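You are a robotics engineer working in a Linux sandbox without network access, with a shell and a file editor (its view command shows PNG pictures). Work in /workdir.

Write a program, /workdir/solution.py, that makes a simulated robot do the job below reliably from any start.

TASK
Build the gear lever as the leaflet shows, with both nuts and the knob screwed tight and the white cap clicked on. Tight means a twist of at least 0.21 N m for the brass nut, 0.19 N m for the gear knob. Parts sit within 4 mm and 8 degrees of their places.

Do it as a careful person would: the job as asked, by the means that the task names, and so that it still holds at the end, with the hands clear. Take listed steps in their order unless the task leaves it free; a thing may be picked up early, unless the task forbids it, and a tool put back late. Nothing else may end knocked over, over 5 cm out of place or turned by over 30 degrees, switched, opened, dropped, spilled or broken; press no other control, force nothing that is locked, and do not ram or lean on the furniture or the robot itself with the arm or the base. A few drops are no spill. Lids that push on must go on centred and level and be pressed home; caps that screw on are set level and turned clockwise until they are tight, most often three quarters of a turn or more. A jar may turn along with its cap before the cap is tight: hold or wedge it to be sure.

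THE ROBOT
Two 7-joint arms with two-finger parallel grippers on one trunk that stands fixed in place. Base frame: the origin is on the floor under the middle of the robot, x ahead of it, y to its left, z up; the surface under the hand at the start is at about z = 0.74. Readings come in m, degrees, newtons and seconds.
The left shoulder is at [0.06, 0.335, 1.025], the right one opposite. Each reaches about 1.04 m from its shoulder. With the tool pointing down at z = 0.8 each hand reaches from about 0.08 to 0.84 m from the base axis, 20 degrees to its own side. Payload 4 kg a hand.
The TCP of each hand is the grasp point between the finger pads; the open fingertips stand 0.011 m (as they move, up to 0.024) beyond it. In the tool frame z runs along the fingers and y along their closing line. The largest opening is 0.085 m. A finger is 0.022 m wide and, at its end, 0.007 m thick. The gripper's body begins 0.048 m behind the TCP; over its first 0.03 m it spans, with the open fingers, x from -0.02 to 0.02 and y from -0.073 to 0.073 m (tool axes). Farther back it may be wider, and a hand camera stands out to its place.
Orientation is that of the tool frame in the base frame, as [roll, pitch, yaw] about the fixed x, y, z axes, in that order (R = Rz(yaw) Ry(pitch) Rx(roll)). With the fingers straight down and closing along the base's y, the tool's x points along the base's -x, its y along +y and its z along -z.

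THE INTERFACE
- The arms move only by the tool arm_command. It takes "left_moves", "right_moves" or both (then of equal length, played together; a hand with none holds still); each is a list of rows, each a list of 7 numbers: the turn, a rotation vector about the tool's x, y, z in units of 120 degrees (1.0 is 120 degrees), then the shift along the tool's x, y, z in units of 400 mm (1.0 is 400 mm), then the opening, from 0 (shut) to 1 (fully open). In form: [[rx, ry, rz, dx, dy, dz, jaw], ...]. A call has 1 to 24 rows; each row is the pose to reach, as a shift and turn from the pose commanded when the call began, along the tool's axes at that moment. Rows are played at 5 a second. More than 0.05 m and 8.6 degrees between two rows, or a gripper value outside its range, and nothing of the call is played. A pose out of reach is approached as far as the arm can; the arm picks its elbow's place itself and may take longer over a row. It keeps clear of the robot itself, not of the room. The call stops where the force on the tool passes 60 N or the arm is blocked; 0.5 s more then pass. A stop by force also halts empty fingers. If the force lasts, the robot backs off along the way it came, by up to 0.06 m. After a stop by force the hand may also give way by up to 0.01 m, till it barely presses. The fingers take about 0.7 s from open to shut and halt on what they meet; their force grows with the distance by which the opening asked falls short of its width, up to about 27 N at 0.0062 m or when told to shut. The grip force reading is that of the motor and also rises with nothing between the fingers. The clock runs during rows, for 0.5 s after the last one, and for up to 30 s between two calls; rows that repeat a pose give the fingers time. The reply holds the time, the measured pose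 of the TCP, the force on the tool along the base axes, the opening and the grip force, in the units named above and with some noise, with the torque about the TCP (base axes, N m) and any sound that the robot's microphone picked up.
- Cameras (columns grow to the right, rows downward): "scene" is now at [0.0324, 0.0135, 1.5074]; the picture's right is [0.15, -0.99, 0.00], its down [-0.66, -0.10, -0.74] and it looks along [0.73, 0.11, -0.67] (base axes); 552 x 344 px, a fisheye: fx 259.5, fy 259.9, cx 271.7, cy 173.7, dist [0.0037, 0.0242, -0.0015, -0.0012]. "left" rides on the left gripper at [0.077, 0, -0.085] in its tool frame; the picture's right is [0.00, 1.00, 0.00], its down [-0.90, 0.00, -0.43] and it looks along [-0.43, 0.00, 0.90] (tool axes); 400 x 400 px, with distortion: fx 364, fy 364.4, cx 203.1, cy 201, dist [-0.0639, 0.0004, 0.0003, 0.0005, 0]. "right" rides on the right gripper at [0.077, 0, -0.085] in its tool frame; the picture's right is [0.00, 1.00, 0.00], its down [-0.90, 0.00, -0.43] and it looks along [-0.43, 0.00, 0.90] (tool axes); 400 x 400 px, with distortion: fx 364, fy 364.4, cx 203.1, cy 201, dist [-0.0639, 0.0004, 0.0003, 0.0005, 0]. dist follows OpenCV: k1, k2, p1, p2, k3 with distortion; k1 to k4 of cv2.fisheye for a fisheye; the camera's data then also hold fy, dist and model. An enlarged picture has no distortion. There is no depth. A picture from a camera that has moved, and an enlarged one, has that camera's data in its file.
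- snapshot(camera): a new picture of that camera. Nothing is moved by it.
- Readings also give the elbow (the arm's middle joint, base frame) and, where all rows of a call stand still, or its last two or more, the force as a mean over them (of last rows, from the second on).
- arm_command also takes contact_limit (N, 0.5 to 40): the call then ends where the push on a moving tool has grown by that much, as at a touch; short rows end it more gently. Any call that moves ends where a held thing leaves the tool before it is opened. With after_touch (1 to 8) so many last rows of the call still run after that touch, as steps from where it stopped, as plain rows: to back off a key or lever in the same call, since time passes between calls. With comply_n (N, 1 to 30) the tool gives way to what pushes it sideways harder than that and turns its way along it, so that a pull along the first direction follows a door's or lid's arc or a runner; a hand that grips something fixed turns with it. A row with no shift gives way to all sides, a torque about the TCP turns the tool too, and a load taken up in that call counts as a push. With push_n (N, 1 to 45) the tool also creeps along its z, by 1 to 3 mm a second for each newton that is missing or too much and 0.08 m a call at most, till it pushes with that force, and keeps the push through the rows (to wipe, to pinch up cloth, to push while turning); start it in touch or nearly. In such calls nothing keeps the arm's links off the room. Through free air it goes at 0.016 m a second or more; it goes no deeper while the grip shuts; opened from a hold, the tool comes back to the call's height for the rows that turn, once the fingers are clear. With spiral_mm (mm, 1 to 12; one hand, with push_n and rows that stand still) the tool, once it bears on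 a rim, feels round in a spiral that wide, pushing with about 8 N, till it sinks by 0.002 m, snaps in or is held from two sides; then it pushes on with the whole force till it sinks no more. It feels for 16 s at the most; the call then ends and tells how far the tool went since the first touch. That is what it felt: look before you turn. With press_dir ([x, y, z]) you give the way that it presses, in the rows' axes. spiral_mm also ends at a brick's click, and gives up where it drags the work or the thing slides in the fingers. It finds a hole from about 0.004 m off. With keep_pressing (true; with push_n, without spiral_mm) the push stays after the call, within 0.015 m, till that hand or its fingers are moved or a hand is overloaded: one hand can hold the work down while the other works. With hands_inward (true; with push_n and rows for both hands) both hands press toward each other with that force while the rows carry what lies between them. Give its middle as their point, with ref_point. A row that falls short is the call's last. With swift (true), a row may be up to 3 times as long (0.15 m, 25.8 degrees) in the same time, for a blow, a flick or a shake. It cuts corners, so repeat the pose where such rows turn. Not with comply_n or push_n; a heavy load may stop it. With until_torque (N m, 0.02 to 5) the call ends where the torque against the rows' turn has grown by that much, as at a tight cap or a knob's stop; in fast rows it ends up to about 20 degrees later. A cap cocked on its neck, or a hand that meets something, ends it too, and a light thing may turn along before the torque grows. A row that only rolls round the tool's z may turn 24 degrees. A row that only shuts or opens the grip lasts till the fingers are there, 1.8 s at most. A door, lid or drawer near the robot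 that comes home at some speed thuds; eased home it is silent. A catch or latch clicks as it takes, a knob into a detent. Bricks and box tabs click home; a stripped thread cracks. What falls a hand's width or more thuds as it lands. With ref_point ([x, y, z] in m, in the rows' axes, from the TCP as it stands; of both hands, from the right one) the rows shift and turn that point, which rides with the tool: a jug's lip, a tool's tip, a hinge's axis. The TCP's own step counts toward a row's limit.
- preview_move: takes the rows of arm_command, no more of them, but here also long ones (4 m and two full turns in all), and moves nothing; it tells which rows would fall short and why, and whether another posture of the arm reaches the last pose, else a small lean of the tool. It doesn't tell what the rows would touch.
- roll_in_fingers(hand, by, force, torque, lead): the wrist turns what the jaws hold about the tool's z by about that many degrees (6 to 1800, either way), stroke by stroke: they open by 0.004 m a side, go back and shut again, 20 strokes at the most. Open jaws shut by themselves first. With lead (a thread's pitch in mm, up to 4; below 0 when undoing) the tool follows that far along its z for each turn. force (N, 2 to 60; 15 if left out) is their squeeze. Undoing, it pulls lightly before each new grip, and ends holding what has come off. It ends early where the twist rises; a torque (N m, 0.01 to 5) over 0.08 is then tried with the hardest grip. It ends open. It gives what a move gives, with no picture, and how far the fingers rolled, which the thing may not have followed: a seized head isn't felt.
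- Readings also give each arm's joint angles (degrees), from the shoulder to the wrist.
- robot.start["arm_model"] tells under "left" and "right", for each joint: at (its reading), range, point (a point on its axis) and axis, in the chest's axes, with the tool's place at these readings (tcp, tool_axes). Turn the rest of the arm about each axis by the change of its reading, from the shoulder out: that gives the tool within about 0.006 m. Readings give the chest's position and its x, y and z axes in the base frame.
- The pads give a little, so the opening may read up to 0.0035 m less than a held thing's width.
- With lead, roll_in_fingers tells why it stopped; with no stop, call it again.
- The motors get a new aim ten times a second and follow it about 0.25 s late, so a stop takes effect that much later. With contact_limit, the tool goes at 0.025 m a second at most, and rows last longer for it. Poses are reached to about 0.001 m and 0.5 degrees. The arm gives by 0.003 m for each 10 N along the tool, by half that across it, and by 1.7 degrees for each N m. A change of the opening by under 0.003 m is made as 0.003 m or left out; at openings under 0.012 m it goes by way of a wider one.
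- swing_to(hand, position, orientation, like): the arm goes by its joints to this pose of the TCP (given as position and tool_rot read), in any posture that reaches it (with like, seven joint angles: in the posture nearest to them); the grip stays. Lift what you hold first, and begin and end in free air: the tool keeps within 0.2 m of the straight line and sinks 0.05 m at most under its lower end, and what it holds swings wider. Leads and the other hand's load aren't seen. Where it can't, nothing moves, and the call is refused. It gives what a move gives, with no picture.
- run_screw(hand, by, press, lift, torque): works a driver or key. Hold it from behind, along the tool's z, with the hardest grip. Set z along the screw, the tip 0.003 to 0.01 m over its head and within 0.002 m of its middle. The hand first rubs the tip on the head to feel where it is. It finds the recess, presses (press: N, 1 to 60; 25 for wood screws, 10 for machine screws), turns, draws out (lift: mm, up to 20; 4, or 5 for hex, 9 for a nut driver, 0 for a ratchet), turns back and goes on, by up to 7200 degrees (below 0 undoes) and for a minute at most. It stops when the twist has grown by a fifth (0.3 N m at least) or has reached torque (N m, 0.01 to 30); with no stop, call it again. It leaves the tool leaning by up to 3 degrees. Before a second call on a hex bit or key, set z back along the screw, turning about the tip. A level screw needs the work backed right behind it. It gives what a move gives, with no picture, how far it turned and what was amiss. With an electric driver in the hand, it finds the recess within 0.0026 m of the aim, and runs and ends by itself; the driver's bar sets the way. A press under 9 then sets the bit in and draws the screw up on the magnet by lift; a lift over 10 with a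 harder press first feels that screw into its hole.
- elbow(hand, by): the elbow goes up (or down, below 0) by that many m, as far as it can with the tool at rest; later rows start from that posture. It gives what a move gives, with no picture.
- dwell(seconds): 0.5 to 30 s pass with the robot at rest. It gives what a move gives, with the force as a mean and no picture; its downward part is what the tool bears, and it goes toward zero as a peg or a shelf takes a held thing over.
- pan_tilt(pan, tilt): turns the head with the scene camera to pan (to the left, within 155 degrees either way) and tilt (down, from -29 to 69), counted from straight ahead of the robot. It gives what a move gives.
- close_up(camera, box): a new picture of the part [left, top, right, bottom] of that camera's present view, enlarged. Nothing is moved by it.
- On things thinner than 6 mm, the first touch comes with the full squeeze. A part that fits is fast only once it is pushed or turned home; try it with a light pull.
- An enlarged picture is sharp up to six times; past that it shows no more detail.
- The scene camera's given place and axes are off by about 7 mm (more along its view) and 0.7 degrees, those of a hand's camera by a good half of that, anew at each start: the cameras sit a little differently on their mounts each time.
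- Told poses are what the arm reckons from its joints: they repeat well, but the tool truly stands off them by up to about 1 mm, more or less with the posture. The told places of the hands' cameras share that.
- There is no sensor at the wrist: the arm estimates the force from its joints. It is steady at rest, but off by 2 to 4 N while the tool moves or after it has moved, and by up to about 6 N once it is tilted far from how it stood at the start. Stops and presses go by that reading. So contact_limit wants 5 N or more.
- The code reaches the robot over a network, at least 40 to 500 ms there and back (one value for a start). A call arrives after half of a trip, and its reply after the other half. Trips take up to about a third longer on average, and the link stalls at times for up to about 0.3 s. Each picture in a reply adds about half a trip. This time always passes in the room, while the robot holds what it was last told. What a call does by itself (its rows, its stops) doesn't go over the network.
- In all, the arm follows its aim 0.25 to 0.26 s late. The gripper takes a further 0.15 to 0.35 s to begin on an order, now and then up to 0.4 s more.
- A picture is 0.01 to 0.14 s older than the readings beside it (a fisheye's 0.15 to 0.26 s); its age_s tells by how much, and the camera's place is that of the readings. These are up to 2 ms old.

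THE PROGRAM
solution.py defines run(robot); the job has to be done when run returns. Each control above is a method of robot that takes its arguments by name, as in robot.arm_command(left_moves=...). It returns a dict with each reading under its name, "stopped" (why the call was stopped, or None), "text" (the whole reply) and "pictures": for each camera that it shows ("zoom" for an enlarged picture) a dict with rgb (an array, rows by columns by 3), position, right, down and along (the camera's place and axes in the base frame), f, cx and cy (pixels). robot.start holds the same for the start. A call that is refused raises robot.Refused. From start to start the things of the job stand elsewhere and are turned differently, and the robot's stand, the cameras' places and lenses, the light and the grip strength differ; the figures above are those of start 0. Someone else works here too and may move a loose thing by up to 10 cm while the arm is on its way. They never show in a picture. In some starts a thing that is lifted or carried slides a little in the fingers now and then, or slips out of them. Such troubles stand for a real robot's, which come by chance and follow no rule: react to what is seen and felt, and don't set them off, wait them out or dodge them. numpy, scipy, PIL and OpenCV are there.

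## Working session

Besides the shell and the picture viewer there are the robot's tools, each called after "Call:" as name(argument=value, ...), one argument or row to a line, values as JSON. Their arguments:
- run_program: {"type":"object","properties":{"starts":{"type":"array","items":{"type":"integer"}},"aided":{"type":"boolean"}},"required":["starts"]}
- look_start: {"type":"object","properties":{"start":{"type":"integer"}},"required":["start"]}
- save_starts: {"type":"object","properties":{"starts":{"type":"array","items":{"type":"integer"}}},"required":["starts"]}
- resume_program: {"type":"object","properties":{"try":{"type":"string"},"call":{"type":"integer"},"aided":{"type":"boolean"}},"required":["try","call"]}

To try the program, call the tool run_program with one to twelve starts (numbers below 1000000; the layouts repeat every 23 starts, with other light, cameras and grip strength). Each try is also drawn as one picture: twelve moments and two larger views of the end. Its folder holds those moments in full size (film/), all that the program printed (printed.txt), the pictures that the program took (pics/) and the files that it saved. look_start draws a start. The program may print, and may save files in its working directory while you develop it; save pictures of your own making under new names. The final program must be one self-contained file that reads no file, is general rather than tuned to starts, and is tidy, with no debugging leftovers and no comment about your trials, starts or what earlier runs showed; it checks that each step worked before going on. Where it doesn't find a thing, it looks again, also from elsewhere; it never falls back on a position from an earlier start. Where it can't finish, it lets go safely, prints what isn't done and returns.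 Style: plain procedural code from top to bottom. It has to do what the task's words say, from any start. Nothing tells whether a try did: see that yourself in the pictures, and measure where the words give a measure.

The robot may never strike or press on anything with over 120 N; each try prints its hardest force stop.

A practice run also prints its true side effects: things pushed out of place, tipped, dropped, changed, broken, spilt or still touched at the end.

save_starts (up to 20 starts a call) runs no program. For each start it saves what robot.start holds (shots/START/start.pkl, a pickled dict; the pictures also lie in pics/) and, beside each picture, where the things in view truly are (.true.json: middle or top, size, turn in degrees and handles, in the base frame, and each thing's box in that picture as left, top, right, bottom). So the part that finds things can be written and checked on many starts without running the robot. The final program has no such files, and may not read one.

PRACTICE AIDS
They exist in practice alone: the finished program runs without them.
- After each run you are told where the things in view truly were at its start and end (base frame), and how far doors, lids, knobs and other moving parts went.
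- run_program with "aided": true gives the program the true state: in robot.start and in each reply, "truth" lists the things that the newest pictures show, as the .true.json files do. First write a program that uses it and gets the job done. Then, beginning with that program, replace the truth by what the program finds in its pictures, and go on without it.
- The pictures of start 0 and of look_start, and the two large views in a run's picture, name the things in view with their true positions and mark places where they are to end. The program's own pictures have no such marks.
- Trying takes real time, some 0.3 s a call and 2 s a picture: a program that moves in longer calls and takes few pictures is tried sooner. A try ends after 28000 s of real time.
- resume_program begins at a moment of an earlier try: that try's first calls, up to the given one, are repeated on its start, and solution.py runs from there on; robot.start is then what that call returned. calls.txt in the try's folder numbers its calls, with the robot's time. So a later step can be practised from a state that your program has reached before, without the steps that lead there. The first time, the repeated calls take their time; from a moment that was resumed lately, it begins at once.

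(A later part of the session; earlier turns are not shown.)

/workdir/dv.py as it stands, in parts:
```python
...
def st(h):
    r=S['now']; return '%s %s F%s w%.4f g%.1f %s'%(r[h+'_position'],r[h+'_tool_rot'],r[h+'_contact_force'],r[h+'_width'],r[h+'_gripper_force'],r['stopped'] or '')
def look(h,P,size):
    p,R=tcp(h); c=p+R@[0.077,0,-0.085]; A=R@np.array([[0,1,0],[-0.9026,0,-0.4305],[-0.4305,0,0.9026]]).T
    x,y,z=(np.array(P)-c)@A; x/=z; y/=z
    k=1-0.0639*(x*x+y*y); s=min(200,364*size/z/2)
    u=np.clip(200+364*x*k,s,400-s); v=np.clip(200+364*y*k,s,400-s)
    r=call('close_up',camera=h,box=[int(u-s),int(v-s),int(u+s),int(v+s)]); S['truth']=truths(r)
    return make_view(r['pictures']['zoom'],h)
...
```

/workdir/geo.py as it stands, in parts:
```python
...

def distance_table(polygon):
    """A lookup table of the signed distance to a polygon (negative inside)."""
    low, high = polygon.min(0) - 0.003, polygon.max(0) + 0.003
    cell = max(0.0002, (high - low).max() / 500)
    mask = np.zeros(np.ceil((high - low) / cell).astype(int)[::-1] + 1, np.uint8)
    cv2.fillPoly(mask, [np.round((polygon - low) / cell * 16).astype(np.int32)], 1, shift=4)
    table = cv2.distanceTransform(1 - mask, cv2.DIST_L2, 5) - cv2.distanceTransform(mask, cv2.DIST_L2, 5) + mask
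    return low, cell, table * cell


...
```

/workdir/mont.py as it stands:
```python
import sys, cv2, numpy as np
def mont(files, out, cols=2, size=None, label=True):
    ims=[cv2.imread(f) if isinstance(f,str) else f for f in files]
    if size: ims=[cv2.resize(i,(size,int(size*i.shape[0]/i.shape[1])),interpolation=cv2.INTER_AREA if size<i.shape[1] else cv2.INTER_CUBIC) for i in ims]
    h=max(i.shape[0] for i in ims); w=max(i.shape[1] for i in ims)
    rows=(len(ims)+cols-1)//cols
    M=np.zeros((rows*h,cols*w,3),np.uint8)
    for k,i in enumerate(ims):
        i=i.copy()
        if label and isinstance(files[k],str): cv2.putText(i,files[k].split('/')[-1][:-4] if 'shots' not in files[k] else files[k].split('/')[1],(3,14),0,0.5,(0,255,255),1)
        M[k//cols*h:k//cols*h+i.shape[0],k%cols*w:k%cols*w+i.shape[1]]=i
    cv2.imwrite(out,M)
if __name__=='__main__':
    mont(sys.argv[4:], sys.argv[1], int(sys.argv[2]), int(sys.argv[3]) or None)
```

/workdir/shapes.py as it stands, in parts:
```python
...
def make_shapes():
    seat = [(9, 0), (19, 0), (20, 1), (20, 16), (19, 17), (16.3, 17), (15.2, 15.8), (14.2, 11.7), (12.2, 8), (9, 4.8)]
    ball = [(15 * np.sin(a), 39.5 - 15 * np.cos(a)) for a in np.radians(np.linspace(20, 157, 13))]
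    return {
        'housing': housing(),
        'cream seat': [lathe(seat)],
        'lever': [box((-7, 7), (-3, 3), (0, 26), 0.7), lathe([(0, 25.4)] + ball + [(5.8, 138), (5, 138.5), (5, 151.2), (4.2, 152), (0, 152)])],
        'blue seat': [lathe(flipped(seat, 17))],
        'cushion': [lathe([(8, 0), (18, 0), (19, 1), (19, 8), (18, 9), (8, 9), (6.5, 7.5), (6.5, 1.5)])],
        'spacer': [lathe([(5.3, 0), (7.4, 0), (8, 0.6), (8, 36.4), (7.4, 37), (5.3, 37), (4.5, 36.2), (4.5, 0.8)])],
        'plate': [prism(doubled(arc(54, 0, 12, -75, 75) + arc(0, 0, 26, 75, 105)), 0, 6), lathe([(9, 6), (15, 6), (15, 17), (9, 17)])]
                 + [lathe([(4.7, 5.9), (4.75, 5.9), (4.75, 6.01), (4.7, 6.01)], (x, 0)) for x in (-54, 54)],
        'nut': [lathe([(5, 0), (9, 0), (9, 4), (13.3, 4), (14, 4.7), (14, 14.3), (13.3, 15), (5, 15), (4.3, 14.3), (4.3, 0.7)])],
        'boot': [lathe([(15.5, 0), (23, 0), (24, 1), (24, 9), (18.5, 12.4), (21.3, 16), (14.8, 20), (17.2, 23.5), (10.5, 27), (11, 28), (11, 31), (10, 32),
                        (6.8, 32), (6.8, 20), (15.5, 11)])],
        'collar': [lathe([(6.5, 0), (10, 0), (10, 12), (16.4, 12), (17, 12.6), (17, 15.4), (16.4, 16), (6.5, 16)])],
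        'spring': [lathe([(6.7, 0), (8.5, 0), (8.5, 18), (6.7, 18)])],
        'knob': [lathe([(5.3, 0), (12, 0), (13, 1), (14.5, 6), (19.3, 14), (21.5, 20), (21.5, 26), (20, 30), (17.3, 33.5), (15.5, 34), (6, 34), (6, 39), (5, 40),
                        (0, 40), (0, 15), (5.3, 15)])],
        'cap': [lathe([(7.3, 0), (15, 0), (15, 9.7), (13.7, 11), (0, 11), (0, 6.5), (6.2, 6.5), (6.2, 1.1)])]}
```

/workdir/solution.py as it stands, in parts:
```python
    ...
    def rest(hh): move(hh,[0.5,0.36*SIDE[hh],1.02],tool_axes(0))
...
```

```bash
mkdir -p /workdir/src && cd /workdir/src && cat > a_base.py <<'E'
"""Builds the gear lever of the leaflet with two arms and their hand cameras.

Every thing has a shape model. It is found by matching that shape's contours with picture edges,
gripped where a box model of the gripper has room, measured again in the hand, set in its place by
touch, and then checked by sight. Poses are 4 x 4 matrices in m; shapes are written in mm.
A step that goes wrong raises RuntimeError and is begun anew from a fresh look.
"""
import cv2
import numpy as np
from scipy.spatial.transform import Rotation

UP = np.array([0.0, 0.0, 1.0])
TABLE = 0.74
SIDE = {'left': 1.0, 'right': -1.0}
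OTHER = {'left': 'right', 'right': 'left'}
FULL_OPENING = 0.085

# What is known so far: the last readings, the cameras' calibration, where things are, what is held.
S = {}


# ---------------------------------------------------------------- poses

def unit(v):
    return v / np.maximum(np.linalg.norm(v, axis=-1, keepdims=True), 1e-12)


def shift(x, y=None, z=None):
    T = np.eye(4)
    T[:3, 3] = x if y is None else (x, y, z)
    return T


def turn(axis, degrees=1.0):
    """A turn about 'x', 'y', 'z' or a vector, whose length multiplies the angle."""
    vector = np.eye(3)['xyz'.index(axis)] if isinstance(axis, str) else np.asarray(axis, float)
    T = np.eye(4)
    T[:3, :3] = Rotation.from_rotvec(vector * degrees, degrees=True).as_matrix()
    return T


def turn_vector(T):
    return Rotation.from_matrix(T[:3, :3]).as_rotvec(degrees=True)


def placed(T, position):
    """The same attitude at another position."""
    return shift(position - T[:3, 3]) @ T


def inverse(T):
    return np.linalg.inv(T)


def carried(T, points):
    return points @ T[:3, :3].T + T[:3, 3]


def swing(a, b):
    """The shortest turn from one unit vector to another, as a vector in degrees."""
    axis = np.cross(a, b)
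    if np.linalg.norm(axis) < 1e-9:
        axis = 1e-9 * np.cross(a, [0.6, 0.48, 0.64])
    return unit(axis) * np.degrees(np.arctan2(np.linalg.norm(axis), a @ b))


def lean(axis):
    """Degrees between unit vectors and the vertical."""
    return np.degrees(np.arccos(np.clip(axis[..., 2], -1, 1)))


def heading(T):
    return np.degrees(np.arctan2(T[1, 0], T[0, 0]))


def tool_down(yaw, tilt=0.0):
    """Fingers down with the camera toward the azimuth yaw; a positive tilt lifts the camera."""
    return turn('z', yaw) @ turn('y', -tilt) @ turn('x', 180)
E
cat > b_shapes.py <<'E'


# ---------------------------------------------------------------- shapes

def distance_table(polygon):
    """A lookup table of the signed distance to a polygon, negative inside."""
    low, high = polygon.min(0) - 0.003, polygon.max(0) + 0.003
    cell = max(0.0002, (high - low).max() / 400)
    mask = np.zeros(np.ceil((high - low) / cell).astype(int)[::-1] + 1, np.uint8)
    cv2.fillPoly(mask, [np.round((polygon - low) / cell * 16).astype(np.int32)], 1, shift=4)
    table = cv2.distanceTransform(1 - mask, cv2.DIST_L2, 5) - cv2.distanceTransform(mask, cv2.DIST_L2, 5) + mask
    return low, cell, table * np.float32(cell)


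def counterclockwise(points):
    x, y = points.T
    return points if x @ np.roll(y, -1) > y @ np.roll(x, -1) else points[::-1]


def along_edge(a, b, spacing):
    n = max(1, round(np.linalg.norm(b - a) / spacing))
    return a + (b - a) * ((np.arange(n) + 0.5) / n)[:, None]


def spokes(radius, spacing):
    angle = np.linspace(0, 2 * np.pi, max(10, int(2 * np.pi * radius / spacing)), endpoint=False)
    return np.c_[np.cos(angle), np.sin(angle), 0 * angle]


def lathe(profile, x=0, y=0):
    """A solid of revolution from its closed outline of (radius, height).

    A solid lists its edge points, each with its direction and the normals of its two faces,
    points on its skin, and a distance table."""
    outline = counterclockwise(np.array(profile, float) / 1000)
    run = unit(np.roll(outline, -1, 0) - outline)
    normal = np.c_[run[:, 1], -run[:, 0]]
    edges, flanks, skin = [], [], []
    for i, (r, z) in enumerate(outline):
        following = outline[(i + 1) % len(outline)]
        if r > 0:
            out = spokes(r, 0.0012)
            faces = [out * normal[k, 0] + UP * normal[k, 1] for k in (i - 1, i)]
            edges.append(np.stack([out * r + UP * z, np.cross(UP, out)] + faces, 1))
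        if normal[i, 0] > 1e-3:
            flanks += [[*point, *normal[i]] for point in along_edge(outline[i], following, 0.0012)]
        if normal[i, 0] > -1e-3:
            skin += [spokes(a, 0.004) * a + UP * b for a, b in along_edge(outline[i], following, 0.004)]
    return {'at': np.array([x, y, 0]) / 1000, 'edges': np.concatenate(edges), 'flanks': np.array(flanks),
            'skin': np.concatenate(skin), 'table': distance_table(np.where(outline[:, :1] > 0, outline, outline - [0.003, 0]))}


def prism(corners, foot, top, spacing=1.2):
    """An upright solid from its ground plan and two heights."""
    outline = counterclockwise(np.array(corners, float) / 1000)
    low, high = (np.c_[outline, np.full(len(outline), z / 1000)] for z in (foot, top))
    normal = np.cross(unit(np.roll(low, -1, 0) - low), UP)
    edges = []
    for i in range(len(low)):
        for a, b, face in ((high[i - 1], high[i], UP), (low[i - 1], low[i], -UP), (low[i], high[i], normal[i])):
            edges += [[point, unit(b - a), face, normal[i - 1]] for point in along_edge(a, b, spacing / 1000)]
    edges = np.array(edges)
    return {'at': np.zeros(3), 'span': (foot / 1000, top / 1000), 'edges': edges,
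            'skin': edges[::2, 0], 'table': distance_table(outline)}


def box(length, width, foot, top, x=0, y=0, spacing=1.2):
    return prism([(x + a * length / 2, y + b * width / 2) for a, b in ((-1, -1), (1, -1), (1, 1), (-1, 1))], foot, top, spacing)


def peg(radius, foot, top, x, y):
    return lathe([(0, foot), (radius, foot), (radius, top), (0, top)], x, y)


def arc(x, y, radius, first, last):
    return [(x + radius * np.cos(a), y + radius * np.sin(a)) for a in np.radians(np.linspace(first, last, 9))]


def doubled(half):
    """A whole outline from its half, by a half turn."""
    return np.r_[half, -np.array(half)]


def make_shapes():
    """The solids of every thing, with its foot at the origin as it stands when built in."""
    seat = [(9, 0), (19, 0), (20, 1), (20, 16), (19, 17), (16.3, 17), (15.2, 15.8), (14.2, 11.7), (12.2, 8), (9, 4.8)]
    ball = [(15 * np.sin(a), 39.5 - 15 * np.cos(a)) for a in np.radians(np.linspace(20, 157, 13))]
    shaft = lathe([(0, 25.4)] + ball + [(5.8, 138), (5, 138.5), (5, 151.2), (4.2, 152), (0, 152)])
    stud = [(0, 16), (10.9, 16), (10.9, 44.2), (10.1, 45), (3.95, 45), (3.95, 103.2), (3.15, 104), (0, 104)]
    flange = doubled(arc(54, 0, 15, -66, 66) + [(22.3, 29.6)] + arc(0, 42, 10, 38, 142) + [(-22.3, 29.6)])
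    board = box(240, 230, 0, 10, spacing=3)
    return {
        'housing': [box(180, 120, 0, 12, spacing=3), prism(flange, 12, 16, 2), box(51.8, 51.8, 16, 38),
                    lathe([(20.3, 38), (24.35, 38), (24.35, 41), (21.5, 41), (20.3, 40)]), box(14.6, 6.6, 37.9, 38.01),
                    lathe(stud, -54), lathe(stud, 54), peg(4.6, 16, 19.8, 0, -42), peg(4.6, 16, 19.8, 0, 42)],
        'first board': [board, box(25, 17, 10, 30, -80, 74), box(7, 51, 10, 18, 6.5, 68), box(7, 51, 10, 18, 70.5, 68)]
                       + [peg(r, 10, 22, x, y) for r, x, y in ((3, -25, -3.5), (3, 65, -3.5), (4.5, -75, -70), (5.5, 0, -70), (5.5, 75, -70))],
        'second board': [board] + [peg(r, 10, 22, x, y) for r, x, y in ((4, -40, 77), (11.5, -75, 4), (4.5, 5, -1),
                                                                        (5.3, 75, -75), (3, -80, -75), (3, -10, -75))],
        'tray': [box(310, 390, 0, 40, spacing=4)],
        'shirts': [box(286, 350, 0, 30, spacing=6)],
        'leaflet': [box(420, 300, -3, 0, y=150, spacing=4)],
        'cream seat': [lathe(seat)],
        'lever': [shaft, box(14, 6, 0, 26, spacing=0.7)],
        'blue seat': [lathe([(r, 17 - z) for r, z in seat])],
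        'cushion': [lathe([(8, 0), (18, 0), (19, 1), (19, 8), (18, 9), (8, 9), (6.5, 7.5), (6.5, 1.5)])],
        'spacer': [lathe([(5.3, 0), (7.4, 0), (8, 0.6), (8, 36.4), (7.4, 37), (5.3, 37), (4.5, 36.2), (4.5, 0.8)])],
        'plate': [prism(doubled(arc(54, 0, 12, -75, 75) + arc(0, 0, 26, 75, 105)), 0, 6),
                  lathe([(9, 6), (15, 6), (15, 17), (9, 17)]), peg(4.7, 5.9, 6.01, -54, 0), peg(4.7, 5.9, 6.01, 54, 0)],
        'nut': [lathe([(5, 0), (9, 0), (9, 4), (13.3, 4), (14, 4.7), (14, 14.3), (13.3, 15), (5, 15), (4.3, 14.3), (4.3, 0.7)])],
        'boot': [lathe([(15.5, 0), (23, 0), (24, 1), (24, 9), (18.5, 12.4), (21.3, 16), (14.8, 20), (17.2, 23.5), (10.5, 27),
                        (11, 28), (11, 31), (10, 32), (6.8, 32), (6.8, 20), (15.5, 11)])],
        'collar': [lathe([(6.5, 0), (10, 0), (10, 12), (16.4, 12), (17, 12.6), (17, 15.4), (16.4, 16), (6.5, 16)])],
        'spring': [lathe([(6.7, 0), (8.5, 0), (8.5, 18), (6.7, 18)])],
        'knob': [lathe([(5.3, 0), (12, 0), (13, 1), (14.5, 6), (19.3, 14), (21.5, 20), (21.5, 26), (20, 30), (17.3, 33.5),
                        (15.5, 34), (6, 34), (6, 39), (5, 40), (0, 40), (0, 15), (5.3, 15)])],
        'cap': [lathe([(7.3, 0), (15, 0), (15, 9.7), (13.7, 11), (0, 11), (0, 6.5), (6.2, 6.5), (6.2, 1.1)])]}


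SHAPES = make_shapes()


def skin_of(solids):
    return np.concatenate([solid['skin'] + solid['at'] for solid in solids])


def middle_of(name):
    """The middle of a part's height on its axis."""
    return UP * max(solid['edges'][:, 0, 2].max() for solid in SHAPES[name]) / 2


def depth(solids, points):
    """The signed distance of points from a set of solids, negative inside."""
    result = np.full(points.shape[:-1], np.inf)
    for solid in solids:
        low, cell, table = solid['table']
        x, y, z = np.moveaxis(points - solid['at'], -1, 0)
        a, b = (x, y) if 'span' in solid else (np.hypot(x, y), z)
        a, b = (a - low[0]) / cell, (b - low[1]) / cell
        column, row = np.clip(a, 0, table.shape[1] - 1), np.clip(b, 0, table.shape[0] - 1)
        d = table[(row + 0.5).astype(int), (column + 0.5).astype(int)] + cell * np.maximum(abs(a - column), abs(b - row))
        if 'span' in solid:
            d = np.maximum(d, np.maximum(solid['span'][0] - z, z - solid['span'][1]))
        result = np.minimum(result, d)
    return result


def contours(solids, eye, thin=1, others=()):
    """The edges that eye sees: points, their directions, and which of them lie on an outline."""
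    found = []
    for solid in solids:
        e = eye - solid['at']
        point, run, face, next_face = np.moveaxis(solid['edges'][::thin], 1, 0)
        first, second = ((e - point) * face).sum(1) > 0, ((e - point) * next_face).sum(1) > 0
        keep = (first != second) | (first & second & ((face * next_face).sum(1) < 0.78))
        found.append((point[keep] + solid['at'], run[keep], (first != second)[keep]))
        if 'flanks' in solid:
            r, z, nr, nz = solid['flanks'][::thin].T
            cosine = (nr * r - nz * (e[2] - z)) / (nr * max(np.hypot(e[0], e[1]), 1e-9))
            r, z, nr, nz, cosine = (v[np.abs(cosine) < 1, None] for v in (r, z, nr, nz, cosine))
            for way in (-1, 1):
                angle = np.arctan2(e[1], e[0]) + way * np.arccos(cosine)
                out = np.c_[np.cos(angle), np.sin(angle), 0 * angle]
                found.append((solid['at'] + out * r + UP * z, UP * nr - out * nz, np.ones(len(r), bool)))
    points, runs, rims = (np.concatenate(column) for column in zip(*found))
    sight = unit(eye - points)
    steps = np.cumsum(np.minimum(0.0006 * 1.2 ** np.arange(32), 0.006))[::thin, None]
    clear = depth([*solids, *others], points[:, None] + sight[:, None] * steps).min(1) > -0.0002
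    clear &= np.abs((sight * runs).sum(1)) < 0.95
    return points[clear], runs[clear], rims[clear]


def fingertip(opening):
    """How far the fingertips stand beyond the TCP."""
    return np.sqrt(0.05715 ** 2 - (opening / 2 - 0.0052) ** 2) - 0.0324


def gripper_boxes(opening):
    """Middles and half sizes of boxes round the gripper's +y half in the tool frame, the finger's three first."""
    y, tip = opening * 500, fingertip(opening) * 1000
    spans = np.array([[(-11, 11), (y, y + 7.5), (tip - 37.5, tip)],
                      [(-7.5, 7.5), (y, y + 13.5), (tip - 45, tip - 6)],
                      [(-13.5, 13.5), (y, y + 31), (tip - 55, tip - 39)],
                      [(-19.5, 19.5), (max(y / 2, 7), 63 + y / 3.5), (-95, tip - 52)],
                      [(-20, 20), (-40, 40), (-100, -48)],
                      [(-62, 38), (-38, 38), (-130, -80)],
                      [(30, 97), (-16, 16), (-120, -84)],
                      [(-45, 82), (-45, 45), (-175, -130)],
                      [(-48, 48), (-48, 48), (-340, -175)]]) / 1000
    return spans.mean(2), (spans[..., 1] - spans[..., 0]) / 2
E
cat > c_vision.py <<'E'


# ---------------------------------------------------------------- pictures and edge fitting

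def told_camera(picture):
    T = shift(np.array(picture['position']))
    T[:3, :3] = Rotation.from_matrix(np.array([picture['right'], picture['down'], picture['along']]).T).as_matrix()
    return T


def camera(view):
    """The pose of a view's camera, corrected by the calibration of its mount."""
    fix = S['mount'][view['hand']]
    return view['told'] @ shift(fix[:3]) @ turn(np.degrees(fix[3:]))


def project(view, points):
    local = carried(inverse(camera(view)), points)
    return view['centre'] + view['f'] * local[..., :2] / np.maximum(local[..., 2:], 1e-3)


def in_picture(view, pixels):
    return ((pixels > 3) & (pixels < np.array(view['rgb'].shape[1::-1]) - 4)).all(-1)


def sample(image, pixels):
    flat = pixels.reshape(-1, pixels.shape[-2], 2).astype(np.float32)
    return cv2.remap(image, flat, None, cv2.INTER_LINEAR).reshape(pixels.shape[:-1] + image.shape[2:])


def behind_grippers(view, points):
    """Which points the grippers hide in a view."""
    hidden = np.zeros(len(points), bool)
    for tool, opening in view['grippers']:
        middle, half = gripper_boxes(opening)
        middle, half = np.r_[middle[:5], middle[:4] * [1, -1, 1]], np.r_[half[:5], half[:4]] + [0.0005, 0, 0.0005]
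        eye = carried(inverse(tool), camera(view)[:3, 3])
        ray = carried(inverse(tool), points)[:, None] - eye + 1e-9
        near, far = (middle - eye) / ray - half / np.abs(ray), (middle - eye) / ray + half / np.abs(ray)
        hidden |= (np.maximum(near.max(2), 0) < np.minimum(far.min(2), 1)).any(1)
    return hidden


def gradients(view):
    if 'slopes' not in view:
        smooth = cv2.GaussianBlur(np.log(cv2.GaussianBlur(view['rgb'].astype(np.float32), (0, 0), 0.7) + 45), (0, 0), 0.7)
        view['slopes'] = [cv2.Sobel(smooth, cv2.CV_32F, 1 - k, k, scale=0.125) for k in (0, 1)]
    return view['slopes']


def seen_contours(view, solids, pose, thin, others=()):
    """The contour points of a shape that a view shows, in the base frame."""
    points, runs, rims = contours(solids, carried(inverse(pose), camera(view)[:3, 3]), thin, others)
    points, runs = carried(pose, points), runs @ pose[:3, :3].T
    pixels = project(view, points)
    keep = in_picture(view, pixels) & ~behind_grippers(view, points)
    if 'covered' in view and keep.any():
        keep &= sample(view['covered'], pixels[None])[0] == 0
    return points[keep], runs[keep], rims[keep]


def edge_matches(view, points, runs, reach):
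    """Pairs contour points with the nearest picture edge across them.

    Gives the direction across, the edge's offset along it in m, and the trust in each pair."""
    eye = camera(view)
    pixels = project(view, points)
    across = unit(np.cross(runs, points - eye[:3, 3]))
    normal = unit((across @ eye[:3, :3])[:, :2])
    scale = ((project(view, points + 1e-4 * across) - pixels) * normal).sum(1) / 1e-4
    width = max(reach * np.median(scale), 0.8)
    steps = np.arange(-np.ceil(2.5 * width) - 1, np.ceil(2.5 * width) + 2)
    gx, gy = (sample(g, pixels[:, None] + steps[:, None] * normal[:, None]) for g in gradients(view))
    nx, ny = normal[:, 0, None, None], normal[:, 1, None, None]
    strong = np.sqrt(((gx * nx + gy * ny) ** 2).sum(2))
    aslant = ((gx * ny - gy * nx) ** 2).sum(2)[:, 1:-1]
    before, here, after = strong[:, :-2], strong[:, 1:-1], strong[:, 2:]
    peak = (here > before) & (here >= after)
    where = steps[1:-1] + np.where(peak, 0.5 * (before - after) / np.minimum(before - 2 * here + after, -1e-9), 0)
    trust = peak * here ** 2 / (here ** 2 + 6 * aslant + 0.02 ** 2) * np.exp(-0.5 * (where / width) ** 2)
    best = np.arange(len(points)), trust.argmax(1)
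    return across, where[best] / scale, trust[best]


def fit(solids, pose, views, loose, reach=2.0, frame=np.eye(4), pivot=(0, 0, 0), others=(), mount=None):
    """Moves a shape till its contours lie on the views' edges; gives the pose and how well they agree.

    loose: how far (mm, degrees) its pivot may shift and turn along and about the axes of frame.
    reach: how far (mm) edges are sought at first. others: solids in its own frame that may hide it.
    mount: a hand whose camera mount is corrected along with it."""
    first = pose = pose @ shift(pivot)
    spread = np.r_[np.array(loose[:3]) / 1000, np.radians(loose[3:]), [0.005, 0.005, 0.008], [0.008] * 3]
    axes = np.kron(np.diag([1.0, 1, 0, 0]), frame[:3, :3].T) + np.diag([0.0] * 6 + [1.0] * 6)
    stiffness = axes.T @ np.diag(spread ** -2.0) @ axes
    while True:
        gone = np.r_[(pose - first)[:3, 3], np.radians(turn_vector(pose @ inverse(first))), S['mount'].get(mount, np.zeros(6))]
        H, g, agreed, counted = stiffness.copy(), -stiffness @ gone, 0.0, 10.0
        for view in views:
            points, runs, rims = seen_contours(view, solids, pose @ inverse(shift(pivot)), 2 if reach > 0.5 else 1, others)
            if len(points) < 5:
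                continue
            across, offset, trust = edge_matches(view, points, runs, reach / 1000)
            J = np.c_[across, np.cross(points - pose[:3, 3], across), np.zeros((len(points), 6))]
            if view['hand'] == mount:
                eye = camera(view)
                J[:, 6:] = -np.c_[across @ eye[:3, :3], np.cross(points - eye[:3, 3], across) @ eye[:3, :3]]
            weight = trust / (0.0005 + reach / 1000) ** 2
            H += J.T @ (J * weight[:, None])
            g += J.T @ (weight * offset)
            agreed += trust @ (0.3 + 0.7 * rims)
            counted += (0.3 + 0.7 * rims).sum()
        step = np.linalg.solve(H, g)
        pose = placed(turn(np.degrees(step[3:6])) @ pose, pose[:3, 3] + step[:3])
        if mount:
            S['mount'][mount] = S['mount'][mount] + step[6:]
        if reach <= 0.3:
            return pose @ inverse(shift(pivot)), agreed / counted
        reach = max(0.3, reach * 0.75)
E
cat > d_search.py <<'E'


# ---------------------------------------------------------------- finding things

# The colour of each thing, and the share of it that shows this colour at least. Steel mirrors the rest.
COLOURS = {'housing': ('blue', 0.3), 'first board': ('yellow', 0.5), 'second board': ('yellow', 0.5),
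           'tray': ('pale', 0.3), 'shirts': ('blue', 0.7), 'leaflet': ('pale', 0.5),
           'blue seat': ('blue', 0.7), 'collar': ('red', 0.7), 'boot': ('black', 0.8), 'knob': ('black', 0.7),
           'cushion': ('black', 0.7), 'cap': ('pale', 0.7), 'cream seat': ('pale', 0.4), 'lever': ('steel', 0.3),
           'plate': ('warm', 0.5), 'nut': ('warm', 0.7), 'spacer': ('steel', 0.2), 'spring': ('warm', 0.6)}
FIXTURES = ('housing', 'first board', 'second board', 'tray', 'shirts', 'leaflet')
KEYED = ('lever', 'plate')


def colour_gains(views):
    """The channel gains that undo a camera's colour cast, from the boards: the yellowest large area."""
    pixels = np.concatenate([cv2.blur(view['rgb'], (8, 8))[::8, ::8].reshape(-1, 3) for view in views]) + 1.0
    ratios = pixels / pixels[:, 1:2]
    ratios = ratios[(ratios[:, 2] < 0.8) & (pixels[:, 1] > 50)]
    if len(ratios) < 100:
        return np.ones(3)
    warmth = np.log(ratios[:, 0] * ratios[:, 2])
    return np.array([1.11, 1.0, 0.6]) / np.median(ratios[np.abs(warmth - np.percentile(warmth, 8)) < 0.04], 0)


def colour_mask(view, colour):
    if 'colours' not in view:
        r, g, b = np.moveaxis(np.log(cv2.blur(view['rgb'], (3, 3)) * np.float32(S['gains'][view['hand']]) + 12), 2, 0)
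        red, blue, light = r - g, b - g, g - np.percentile(g[::4, ::4], 70)
        grey = (np.abs(red) < 0.15) & (blue > -0.24) & (blue < 0.15)
        view['colours'] = {'yellow': (np.abs(red - 0.1) < 0.06) & (np.abs(blue + 0.46) < 0.07), 'blue': blue - red > 0.28,
                           'red': (red > 0.45) & (blue > -0.25), 'black': grey & (light < -0.55), 'steel': grey,
                           'pale': grey & (light > -1.0), 'warm': (blue < -0.2) & (red < 0.55)}
    return view['colours'][colour]


def flesh(name):
    """Some points spread through a thing, where its colour is to be seen."""
    if ('flesh', name) not in S:
        solids = SHAPES[name][:1]
        skin = skin_of(solids)
        points = np.random.default_rng(0).uniform(skin.min(0), skin.max(0), (2000, 3))
        S['flesh', name] = points[depth(solids, points) < -0.0003][:40]
    return S['flesh', name]


def colour_match(name, pose, views):
    """From 0 to 1: how far a thing at this pose has its colour in the views."""
    colour, share = COLOURS[name]
    points, seen = carried(pose, flesh(name)), [np.zeros(0)]
    for view in views:
        pixels = project(view, points)
        column, row = pixels[in_picture(view, pixels) & ~behind_grippers(view, points)].astype(int).T
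        seen.append(colour_mask(view, colour)[row, column])
    seen = np.concatenate(seen)
    return min(1.0, seen.sum() / (share * max(len(seen), 5)))


def edge_maps(view, slack):
    """The picture in cells of slack (m): how strong an edge runs near each cell, for eight directions."""
    if ('maps', slack) not in view:
        gx, gy = gradients(view)
        xx, yy, xy = (gx * gx).sum(2), (gy * gy).sum(2), (gx * gy).sum(2)
        strength, angle = (xx + yy) / (xx + yy + 0.03 ** 2), np.arctan2(2 * xy, xx - yy)
        cell = max(1, round(0.6 * slack * view['f'] / view['distance']))
        brush = np.ones((2 * cell + 1,) * 2, np.uint8)
        maps = np.array([cv2.dilate(strength * np.maximum(0, np.cos(angle - k * np.pi / 4)), brush)[cell // 2::cell, cell // 2::cell]
                         for k in range(8)])
        view['maps', slack] = cell, np.pad(maps - 0.6 * np.sort(maps, 0)[2], ((0, 0), (1, 1), (1, 1)))
    return view['maps', slack]


def templates(name, attitudes, sight):
    """For each attitude, 64 contour points and their directions as seen along sight."""
    is_round = name not in FIXTURES and name != 'plate'
    points, runs = [], []
    for T in attitudes:
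        x, y, z = sight @ T[:3, :3]
        polar = round(np.degrees(np.arccos(np.clip(z, -1, 1))) / 6) * 6 if is_round else 180 * int(z < 0)
        if (name, polar) not in S:
            eye = turn('y', polar)[:3, 2] * (0.35 if is_round else 3.0) + middle_of(name)
            point, run, rim = contours(SHAPES[name][:1] if is_round else SHAPES[name], eye)
            weight = np.cumsum(0.3 + 0.7 * rim)
            chosen = np.searchsorted(weight, (np.arange(64) + 0.5) / 64 * weight[-1])
            S[name, polar] = point[chosen], run[chosen]
        c, s = unit(np.array([x + 1e-9, y])) if is_round else (1, 0)
        axes = T[:3, :3] @ [[c, -s, 0], [s, c, 0], [0, 0, 1]]
        points.append(S[name, polar][0] @ axes.T + T[:3, 3])
        runs.append(S[name, polar][1] @ axes.T)
    return np.array(points), np.array(runs)


def match(name, attitudes, spots, views, slack):
    """How well the thing's contours meet edges, for each of some neighbouring spots and each attitude."""
    total, count = np.zeros((2, len(spots), len(attitudes)), np.float32)
    middle = spots.mean(0)
    for view in views:
        eye = camera(view)
        if name not in FIXTURES and not (in_picture(view, project(view, middle)) and not behind_grippers(view, middle[None])[0]):
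            continue
        points, runs = templates(name, attitudes, unit(eye[:3, 3] - middle))
        normal = np.cross(runs, points + middle - eye[:3, 3]) @ eye[:3, :3]
        cell, maps = edge_maps(view, slack)
        height, width = maps.shape[1:]
        layer = (np.round(np.arctan2(normal[..., 1], normal[..., 0]) * 8 / np.pi).astype(np.int32) % 8) * (height * width)
        offsets = np.moveaxis(points @ eye[:3, :3], 2, 0).astype(np.float32)
        scale, (left, top) = np.float32(view['f'] / cell), np.float32((view['centre'] + 0.5) / cell + 1)
        for i, (x, y, z) in enumerate(carried(inverse(eye), spots).astype(np.float32)):
            zoom = scale / np.maximum(offsets[2] + z, 0.01)
            column = np.clip((offsets[0] + x) * zoom + left, 0, width - 1).astype(np.int32)
            row = np.clip((offsets[1] + y) * zoom + top, 0, height - 1).astype(np.int32)
            response = maps.take(layer + row * width + column)
            total[i] += response.sum(1)
            count[i] += np.count_nonzero(response, 1)
    return total / (count + (60 if name in FIXTURES else 15))


def resting(name, tilts):
    """The attitudes in which a part may lie with these tilts, each over the origin."""
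    attitudes = []
    for tilt in tilts:
        steps = 90 if name == 'lever' else max(1, round(18 * np.sin(np.radians(tilt)) ** 0.6))
        turns = [turn('z', a) @ turn('y', tilt) for a in np.arange(steps) * 360 / steps]
        if name == 'plate':
            turns = [turn('z', a) @ turn(axis, tilt) for a in range(0, 360 if tilt else 180, 5) for axis in ('xy' if tilt else 'x')]
        for T in turns:
            T = T @ shift(-middle_of(name))
            foot = carried(T, skin_of(SHAPES[name])[::3])[:, 2].min()
            lifts = (0.0, 0.01, 0.018) if tilt == 0 else (0.001, 0.009)
            attitudes += [shift(0, 0, lift - foot) @ T for lift in lifts]
    return attitudes


def grid(low, high, pitch):
    x, y = np.meshgrid(np.arange(low[0], high[0], pitch), np.arange(low[1], high[1], pitch))
    return np.c_[x.ravel(), y.ravel(), np.full(x.size, TABLE)]


def likely_spots(name, spots, views):
    """Those spots round which some view shows enough of the thing's colour and, for a part, of edges."""
    colour, share = COLOURS[name]
    radius = np.linalg.norm(flesh(name)[:, :2], axis=1).mean() + 0.004
    likely = np.zeros(len(spots), bool)
    for view in views:
        size = (int(2 * radius * view['f'] / view['distance']) + 1,) * 2
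        good = cv2.blur(colour_mask(view, colour).astype(np.float32), size) > 0.4 * share
        if name not in FIXTURES:
            edges = sum((g * g).sum(2) for g in gradients(view)) > 0.03 ** 2
            good &= cv2.blur(edges.astype(np.float32), (int(1.3 * size[0]),) * 2) > 0.03
        pixels = project(view, spots + UP * 0.018)
        seen = in_picture(view, pixels)
        seen[seen] = good[pixels[seen, 1].astype(int), pixels[seen, 0].astype(int)]
        seen[seen] = ~behind_grippers(view, spots[seen])
        likely |= seen
    return spots[likely]


def guesses(name, attitudes, spots, views, slack, many):
    """The best distinct poses of a coarse search over spots and attitudes."""
    if len(spots) == 0:
        return []
    tiles = np.unique((spots[:, :2] - spots[:, :2].min(0)) // (40 * slack), axis=0, return_inverse=True)[1].ravel()
    scores = np.zeros((len(spots), len(attitudes)), np.float32)
    for tile in np.unique(tiles):
        scores[tiles == tile] = match(name, attitudes, spots[tiles == tile], views, slack)
    axes = np.array(attitudes)[:, :3, 0 if name in FIXTURES or name == 'plate' else 2]
    poses = []
    while len(poses) < many and scores.max() > 0.1:
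        i, k = np.unravel_index(scores.argmax(), scores.shape)
        poses.append(shift(spots[i]) @ attitudes[k])
        scores[np.ix_(np.linalg.norm(spots - spots[i], axis=1) < 5 * slack, axes @ axes[k] > 0.85)] = 0
    return poses


def find_fixture(name, views):
    """The pose of one of the large things on the table and how well it shows."""
    tilt = turn('x', 60 if name == 'leaflet' else 0)
    yaws = range(0, 360, 4) if name == 'leaflet' else range(0, 90 if 'board' in name else 180, 4)
    spots = likely_spots(name, grid((0.35, -0.85), (1.0, 0.85), 0.008), views)
    best = None, 0.0
    for guess in guesses(name, [turn('z', yaw) @ tilt for yaw in yaws], spots, views, 0.006, 4):
        for quarter in range(4 if 'board' in name else 1):
            pose, score = fit(SHAPES[name], guess @ turn('z', 90 * quarter), views, (15, 15, 0.1, 0.01, 0.01, 5), 6.0)
            best = max(best, (pose, score * colour_match(name, pose, views)), key=lambda found: found[1])
    return best


def judged(name, guess, views, reach=2.5):
    """Fits a part from a guess; gives its pose and how well it shows there."""
    pose, score = fit(SHAPES[name], guess, views, (6, 6, 5, 15, 15, 15), reach, pivot=middle_of(name))
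    foot = carried(pose, skin_of(SHAPES[name]))[:, 2].min()
    return pose, score * colour_match(name, pose, views) * (foot > TABLE - 0.004)


def find_part(name, spots, views, sure=0.5):
    """The best pose of a part over these spots and how well it shows. Upright ones are tried first."""
    spots = likely_spots(name, spots, views)
    best = None, 0.0
    stages = {'lever': [(95,)], 'plate': [(0,), (20,), (170,)]}.get(name, [(0,), (20, 40, 65, 90, 115, 135, 155, 180)])
    for tilts in stages:
        for guess in guesses(name, resting(name, tilts), spots, views, 0.002, 3 if tilts == (0,) else 6):
            best = max(best, judged(name, guess, views), key=lambda found: found[1])
        if best[1] > sure:
            break
    return best
E
cd .. && cat > build.py <<'E'
import glob,sys
def text(): return ''.join(open(f).read() for f in sorted(glob.glob('/workdir/src/[a-y]_*.py')))
def load():
    open('/workdir/main.py','w').write(text())
if __name__=='__main__':
    load()
    tail=open('/workdir/src/'+sys.argv[1]).read() if len(sys.argv)>1 else ''
    open('/workdir/solution.py','w').write(text()+tail)
E
cat > dbg.py <<'E'
import build; build.load()
import pickle,time,glob,sys
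from main import *
import main
from mont import mont
NAMES={'lever housing':'housing','gear lever':'lever','cream ball seat':'cream seat','blue ball seat':'blue seat','rubber cushion':'cushion','cover plate':'plate','cover spacer':'spacer','lever boot':'boot','reverse collar':'collar','collar spring':'spring','brass nut':'nut','gear knob':'knob','gate cap':'cap','first yellow parts board':'first board','second yellow parts board':'second board','wash basket':'tray','folded work t-shirt':'shirts','gear lever leaflet':'leaflet'}
def draw(view,solids,pose,img=None,sc=1,col=(0,255,0),others=()):
    if img is None: img=cv2.resize(view['rgb'][:,:,::-1],None,fx=sc,fy=sc,interpolation=cv2.INTER_CUBIC).copy()
    pts,_,rim=seen_contours(view,solids,pose,1,others)
    for (u,v),r in zip((project(view,pts)+0.5)*sc-0.5,rim):
        cv2.circle(img,(int(round(u)),int(round(v))),0 if sc<2 else 1,col if r else (255,0,255),-1)
    return img
def crop(view,P,size,out=200):
    u=project(view,np.array(P)); d=carried(inverse(camera(view)),np.array(P))[2]; k=out/(view['f']*size/d)
    M=np.array([[k,0,out/2-k*u[0]],[0,k,out/2-k*u[1]]])
    v={kk:vv for kk,vv in view.items() if kk in('hand','told','grippers','distance')}
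    v.update(rgb=cv2.warpAffine(view['rgb'],M,(out,out),flags=cv2.INTER_CUBIC),f=view['f']*k,centre=k*view['centre']+M[:,2]); return v
E
cat > /tmp/b.py <<'E'
import sys; sys.path.insert(0,'/workdir')
from dbg import *; import ds
old=pickle.load(open('/workdir/survey.pkl','rb'))
def stitch(quads):
    f=quads[0]['f']; out=np.zeros((780,780,3),np.float32)
    for q in quads:
        k=f/q['f']; M=np.array([[k,0,390-k*q['cx']],[0,k,390-k*q['cy']]])
        new=cv2.warpAffine(q['rgb'],M,(780,780),borderMode=cv2.BORDER_REPLICATE).astype(np.float32)
        own=cv2.warpAffine(np.ones(q['rgb'].shape[:2],np.uint8),M,(780,780),flags=cv2.INTER_NEAREST)>0
        both=own&(out[...,0]>0)
        if both.any(): new*=out[both].mean()/new[both].mean()
        out[own]=new[own]+0.01
    return np.clip(out,0,255).astype(np.uint8)
for s in range(12):
    L=ds.log(s); q=[p for p in L if p['tag']=='quad']; V=[]
    for i in range(0,len(q),4):
        p=q[i]; h=p['hand']; T=shift(np.array(p['now'][h+'_position'])); T[:3,:3]=Rotation.from_euler('xyz',p['now'][h+'_tool_rot'],degrees=True).as_matrix()
        V.append(dict(hand=h,rgb=stitch(q[i:i+4]),f=p['f'],centre=np.array([390.,390.]),told=told_camera(p),grippers=[(T,0.085)],distance=0.45))
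    pickle.dump(dict(V=V,T=old[s]['T'],mount=old[s]['mount']),open(f'/workdir/survey{s}.pkl','wb'))
E
python3 /tmp/b.py && cat > /tmp/t1.py <<'E'
import sys; sys.path.insert(0,'/workdir')
from dbg import *
for s in map(int,sys.argv[1:]):
    D=pickle.load(open(f'/workdir/survey{s}.pkl','rb')); V=D['V']; S['mount']=D['mount']
    S['gains']={h:colour_gains([v for v in V if v['hand']==h]) for h in SIDE}
    out=[]
    for n in FIXTURES:
        t0=time.time(); pose,sc=find_fixture(n,V); ts=[t for t in D['T'] if NAMES.get(t['name'])==n]
        if pose is None: out.append(n+' None'); continue
        e=min([np.linalg.norm((carried(pose,np.array([0,0.193,0])) if n=='leaflet' else pose[:3,3])[:2]-t['centre'][:2])*1000 for t in ts] or [-1])
        out.append('%s %.2f e%.0f y%.0f %.1fs'%(n,sc,e,heading(pose)-(ts[0]['yaw'] if ts else 0),time.time()-t0))
    print(s,' | '.join(out),flush=True)
E
python3 /tmp/t1.py 0 1 7
```

```text
0 housing 0.61 e1 y180 4.9s | first board 0.23 e526 y174 7.3s | second board 0.51 e1 y0 4.9s | tray 0.78 e1 y180 2.0s | shirts 0.47 e1165 y89 1.0s | leaflet 0.45 e56 y0 2.4s
1 housing 0.48 e2 y180 4.4s | first board 0.40 e0 y1 7.7s | second board 0.47 e1 y-0 5.3s | tray 0.57 e58 y90 2.1s | shirts 0.27 e-1 y0 0.7s | leaflet 0.57 e2 y-0 2.0s
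7 housing 0.53 e1 y-1 3.3s | first board 0.34 e2 y0 5.8s | second board 0.29 e539 y-2 3.9s | tray 0.63 e3 y180 1.7s | shirts 0.28 e1158 y89 0.6s | leaflet 0.58 e3 y0 2.0s
```

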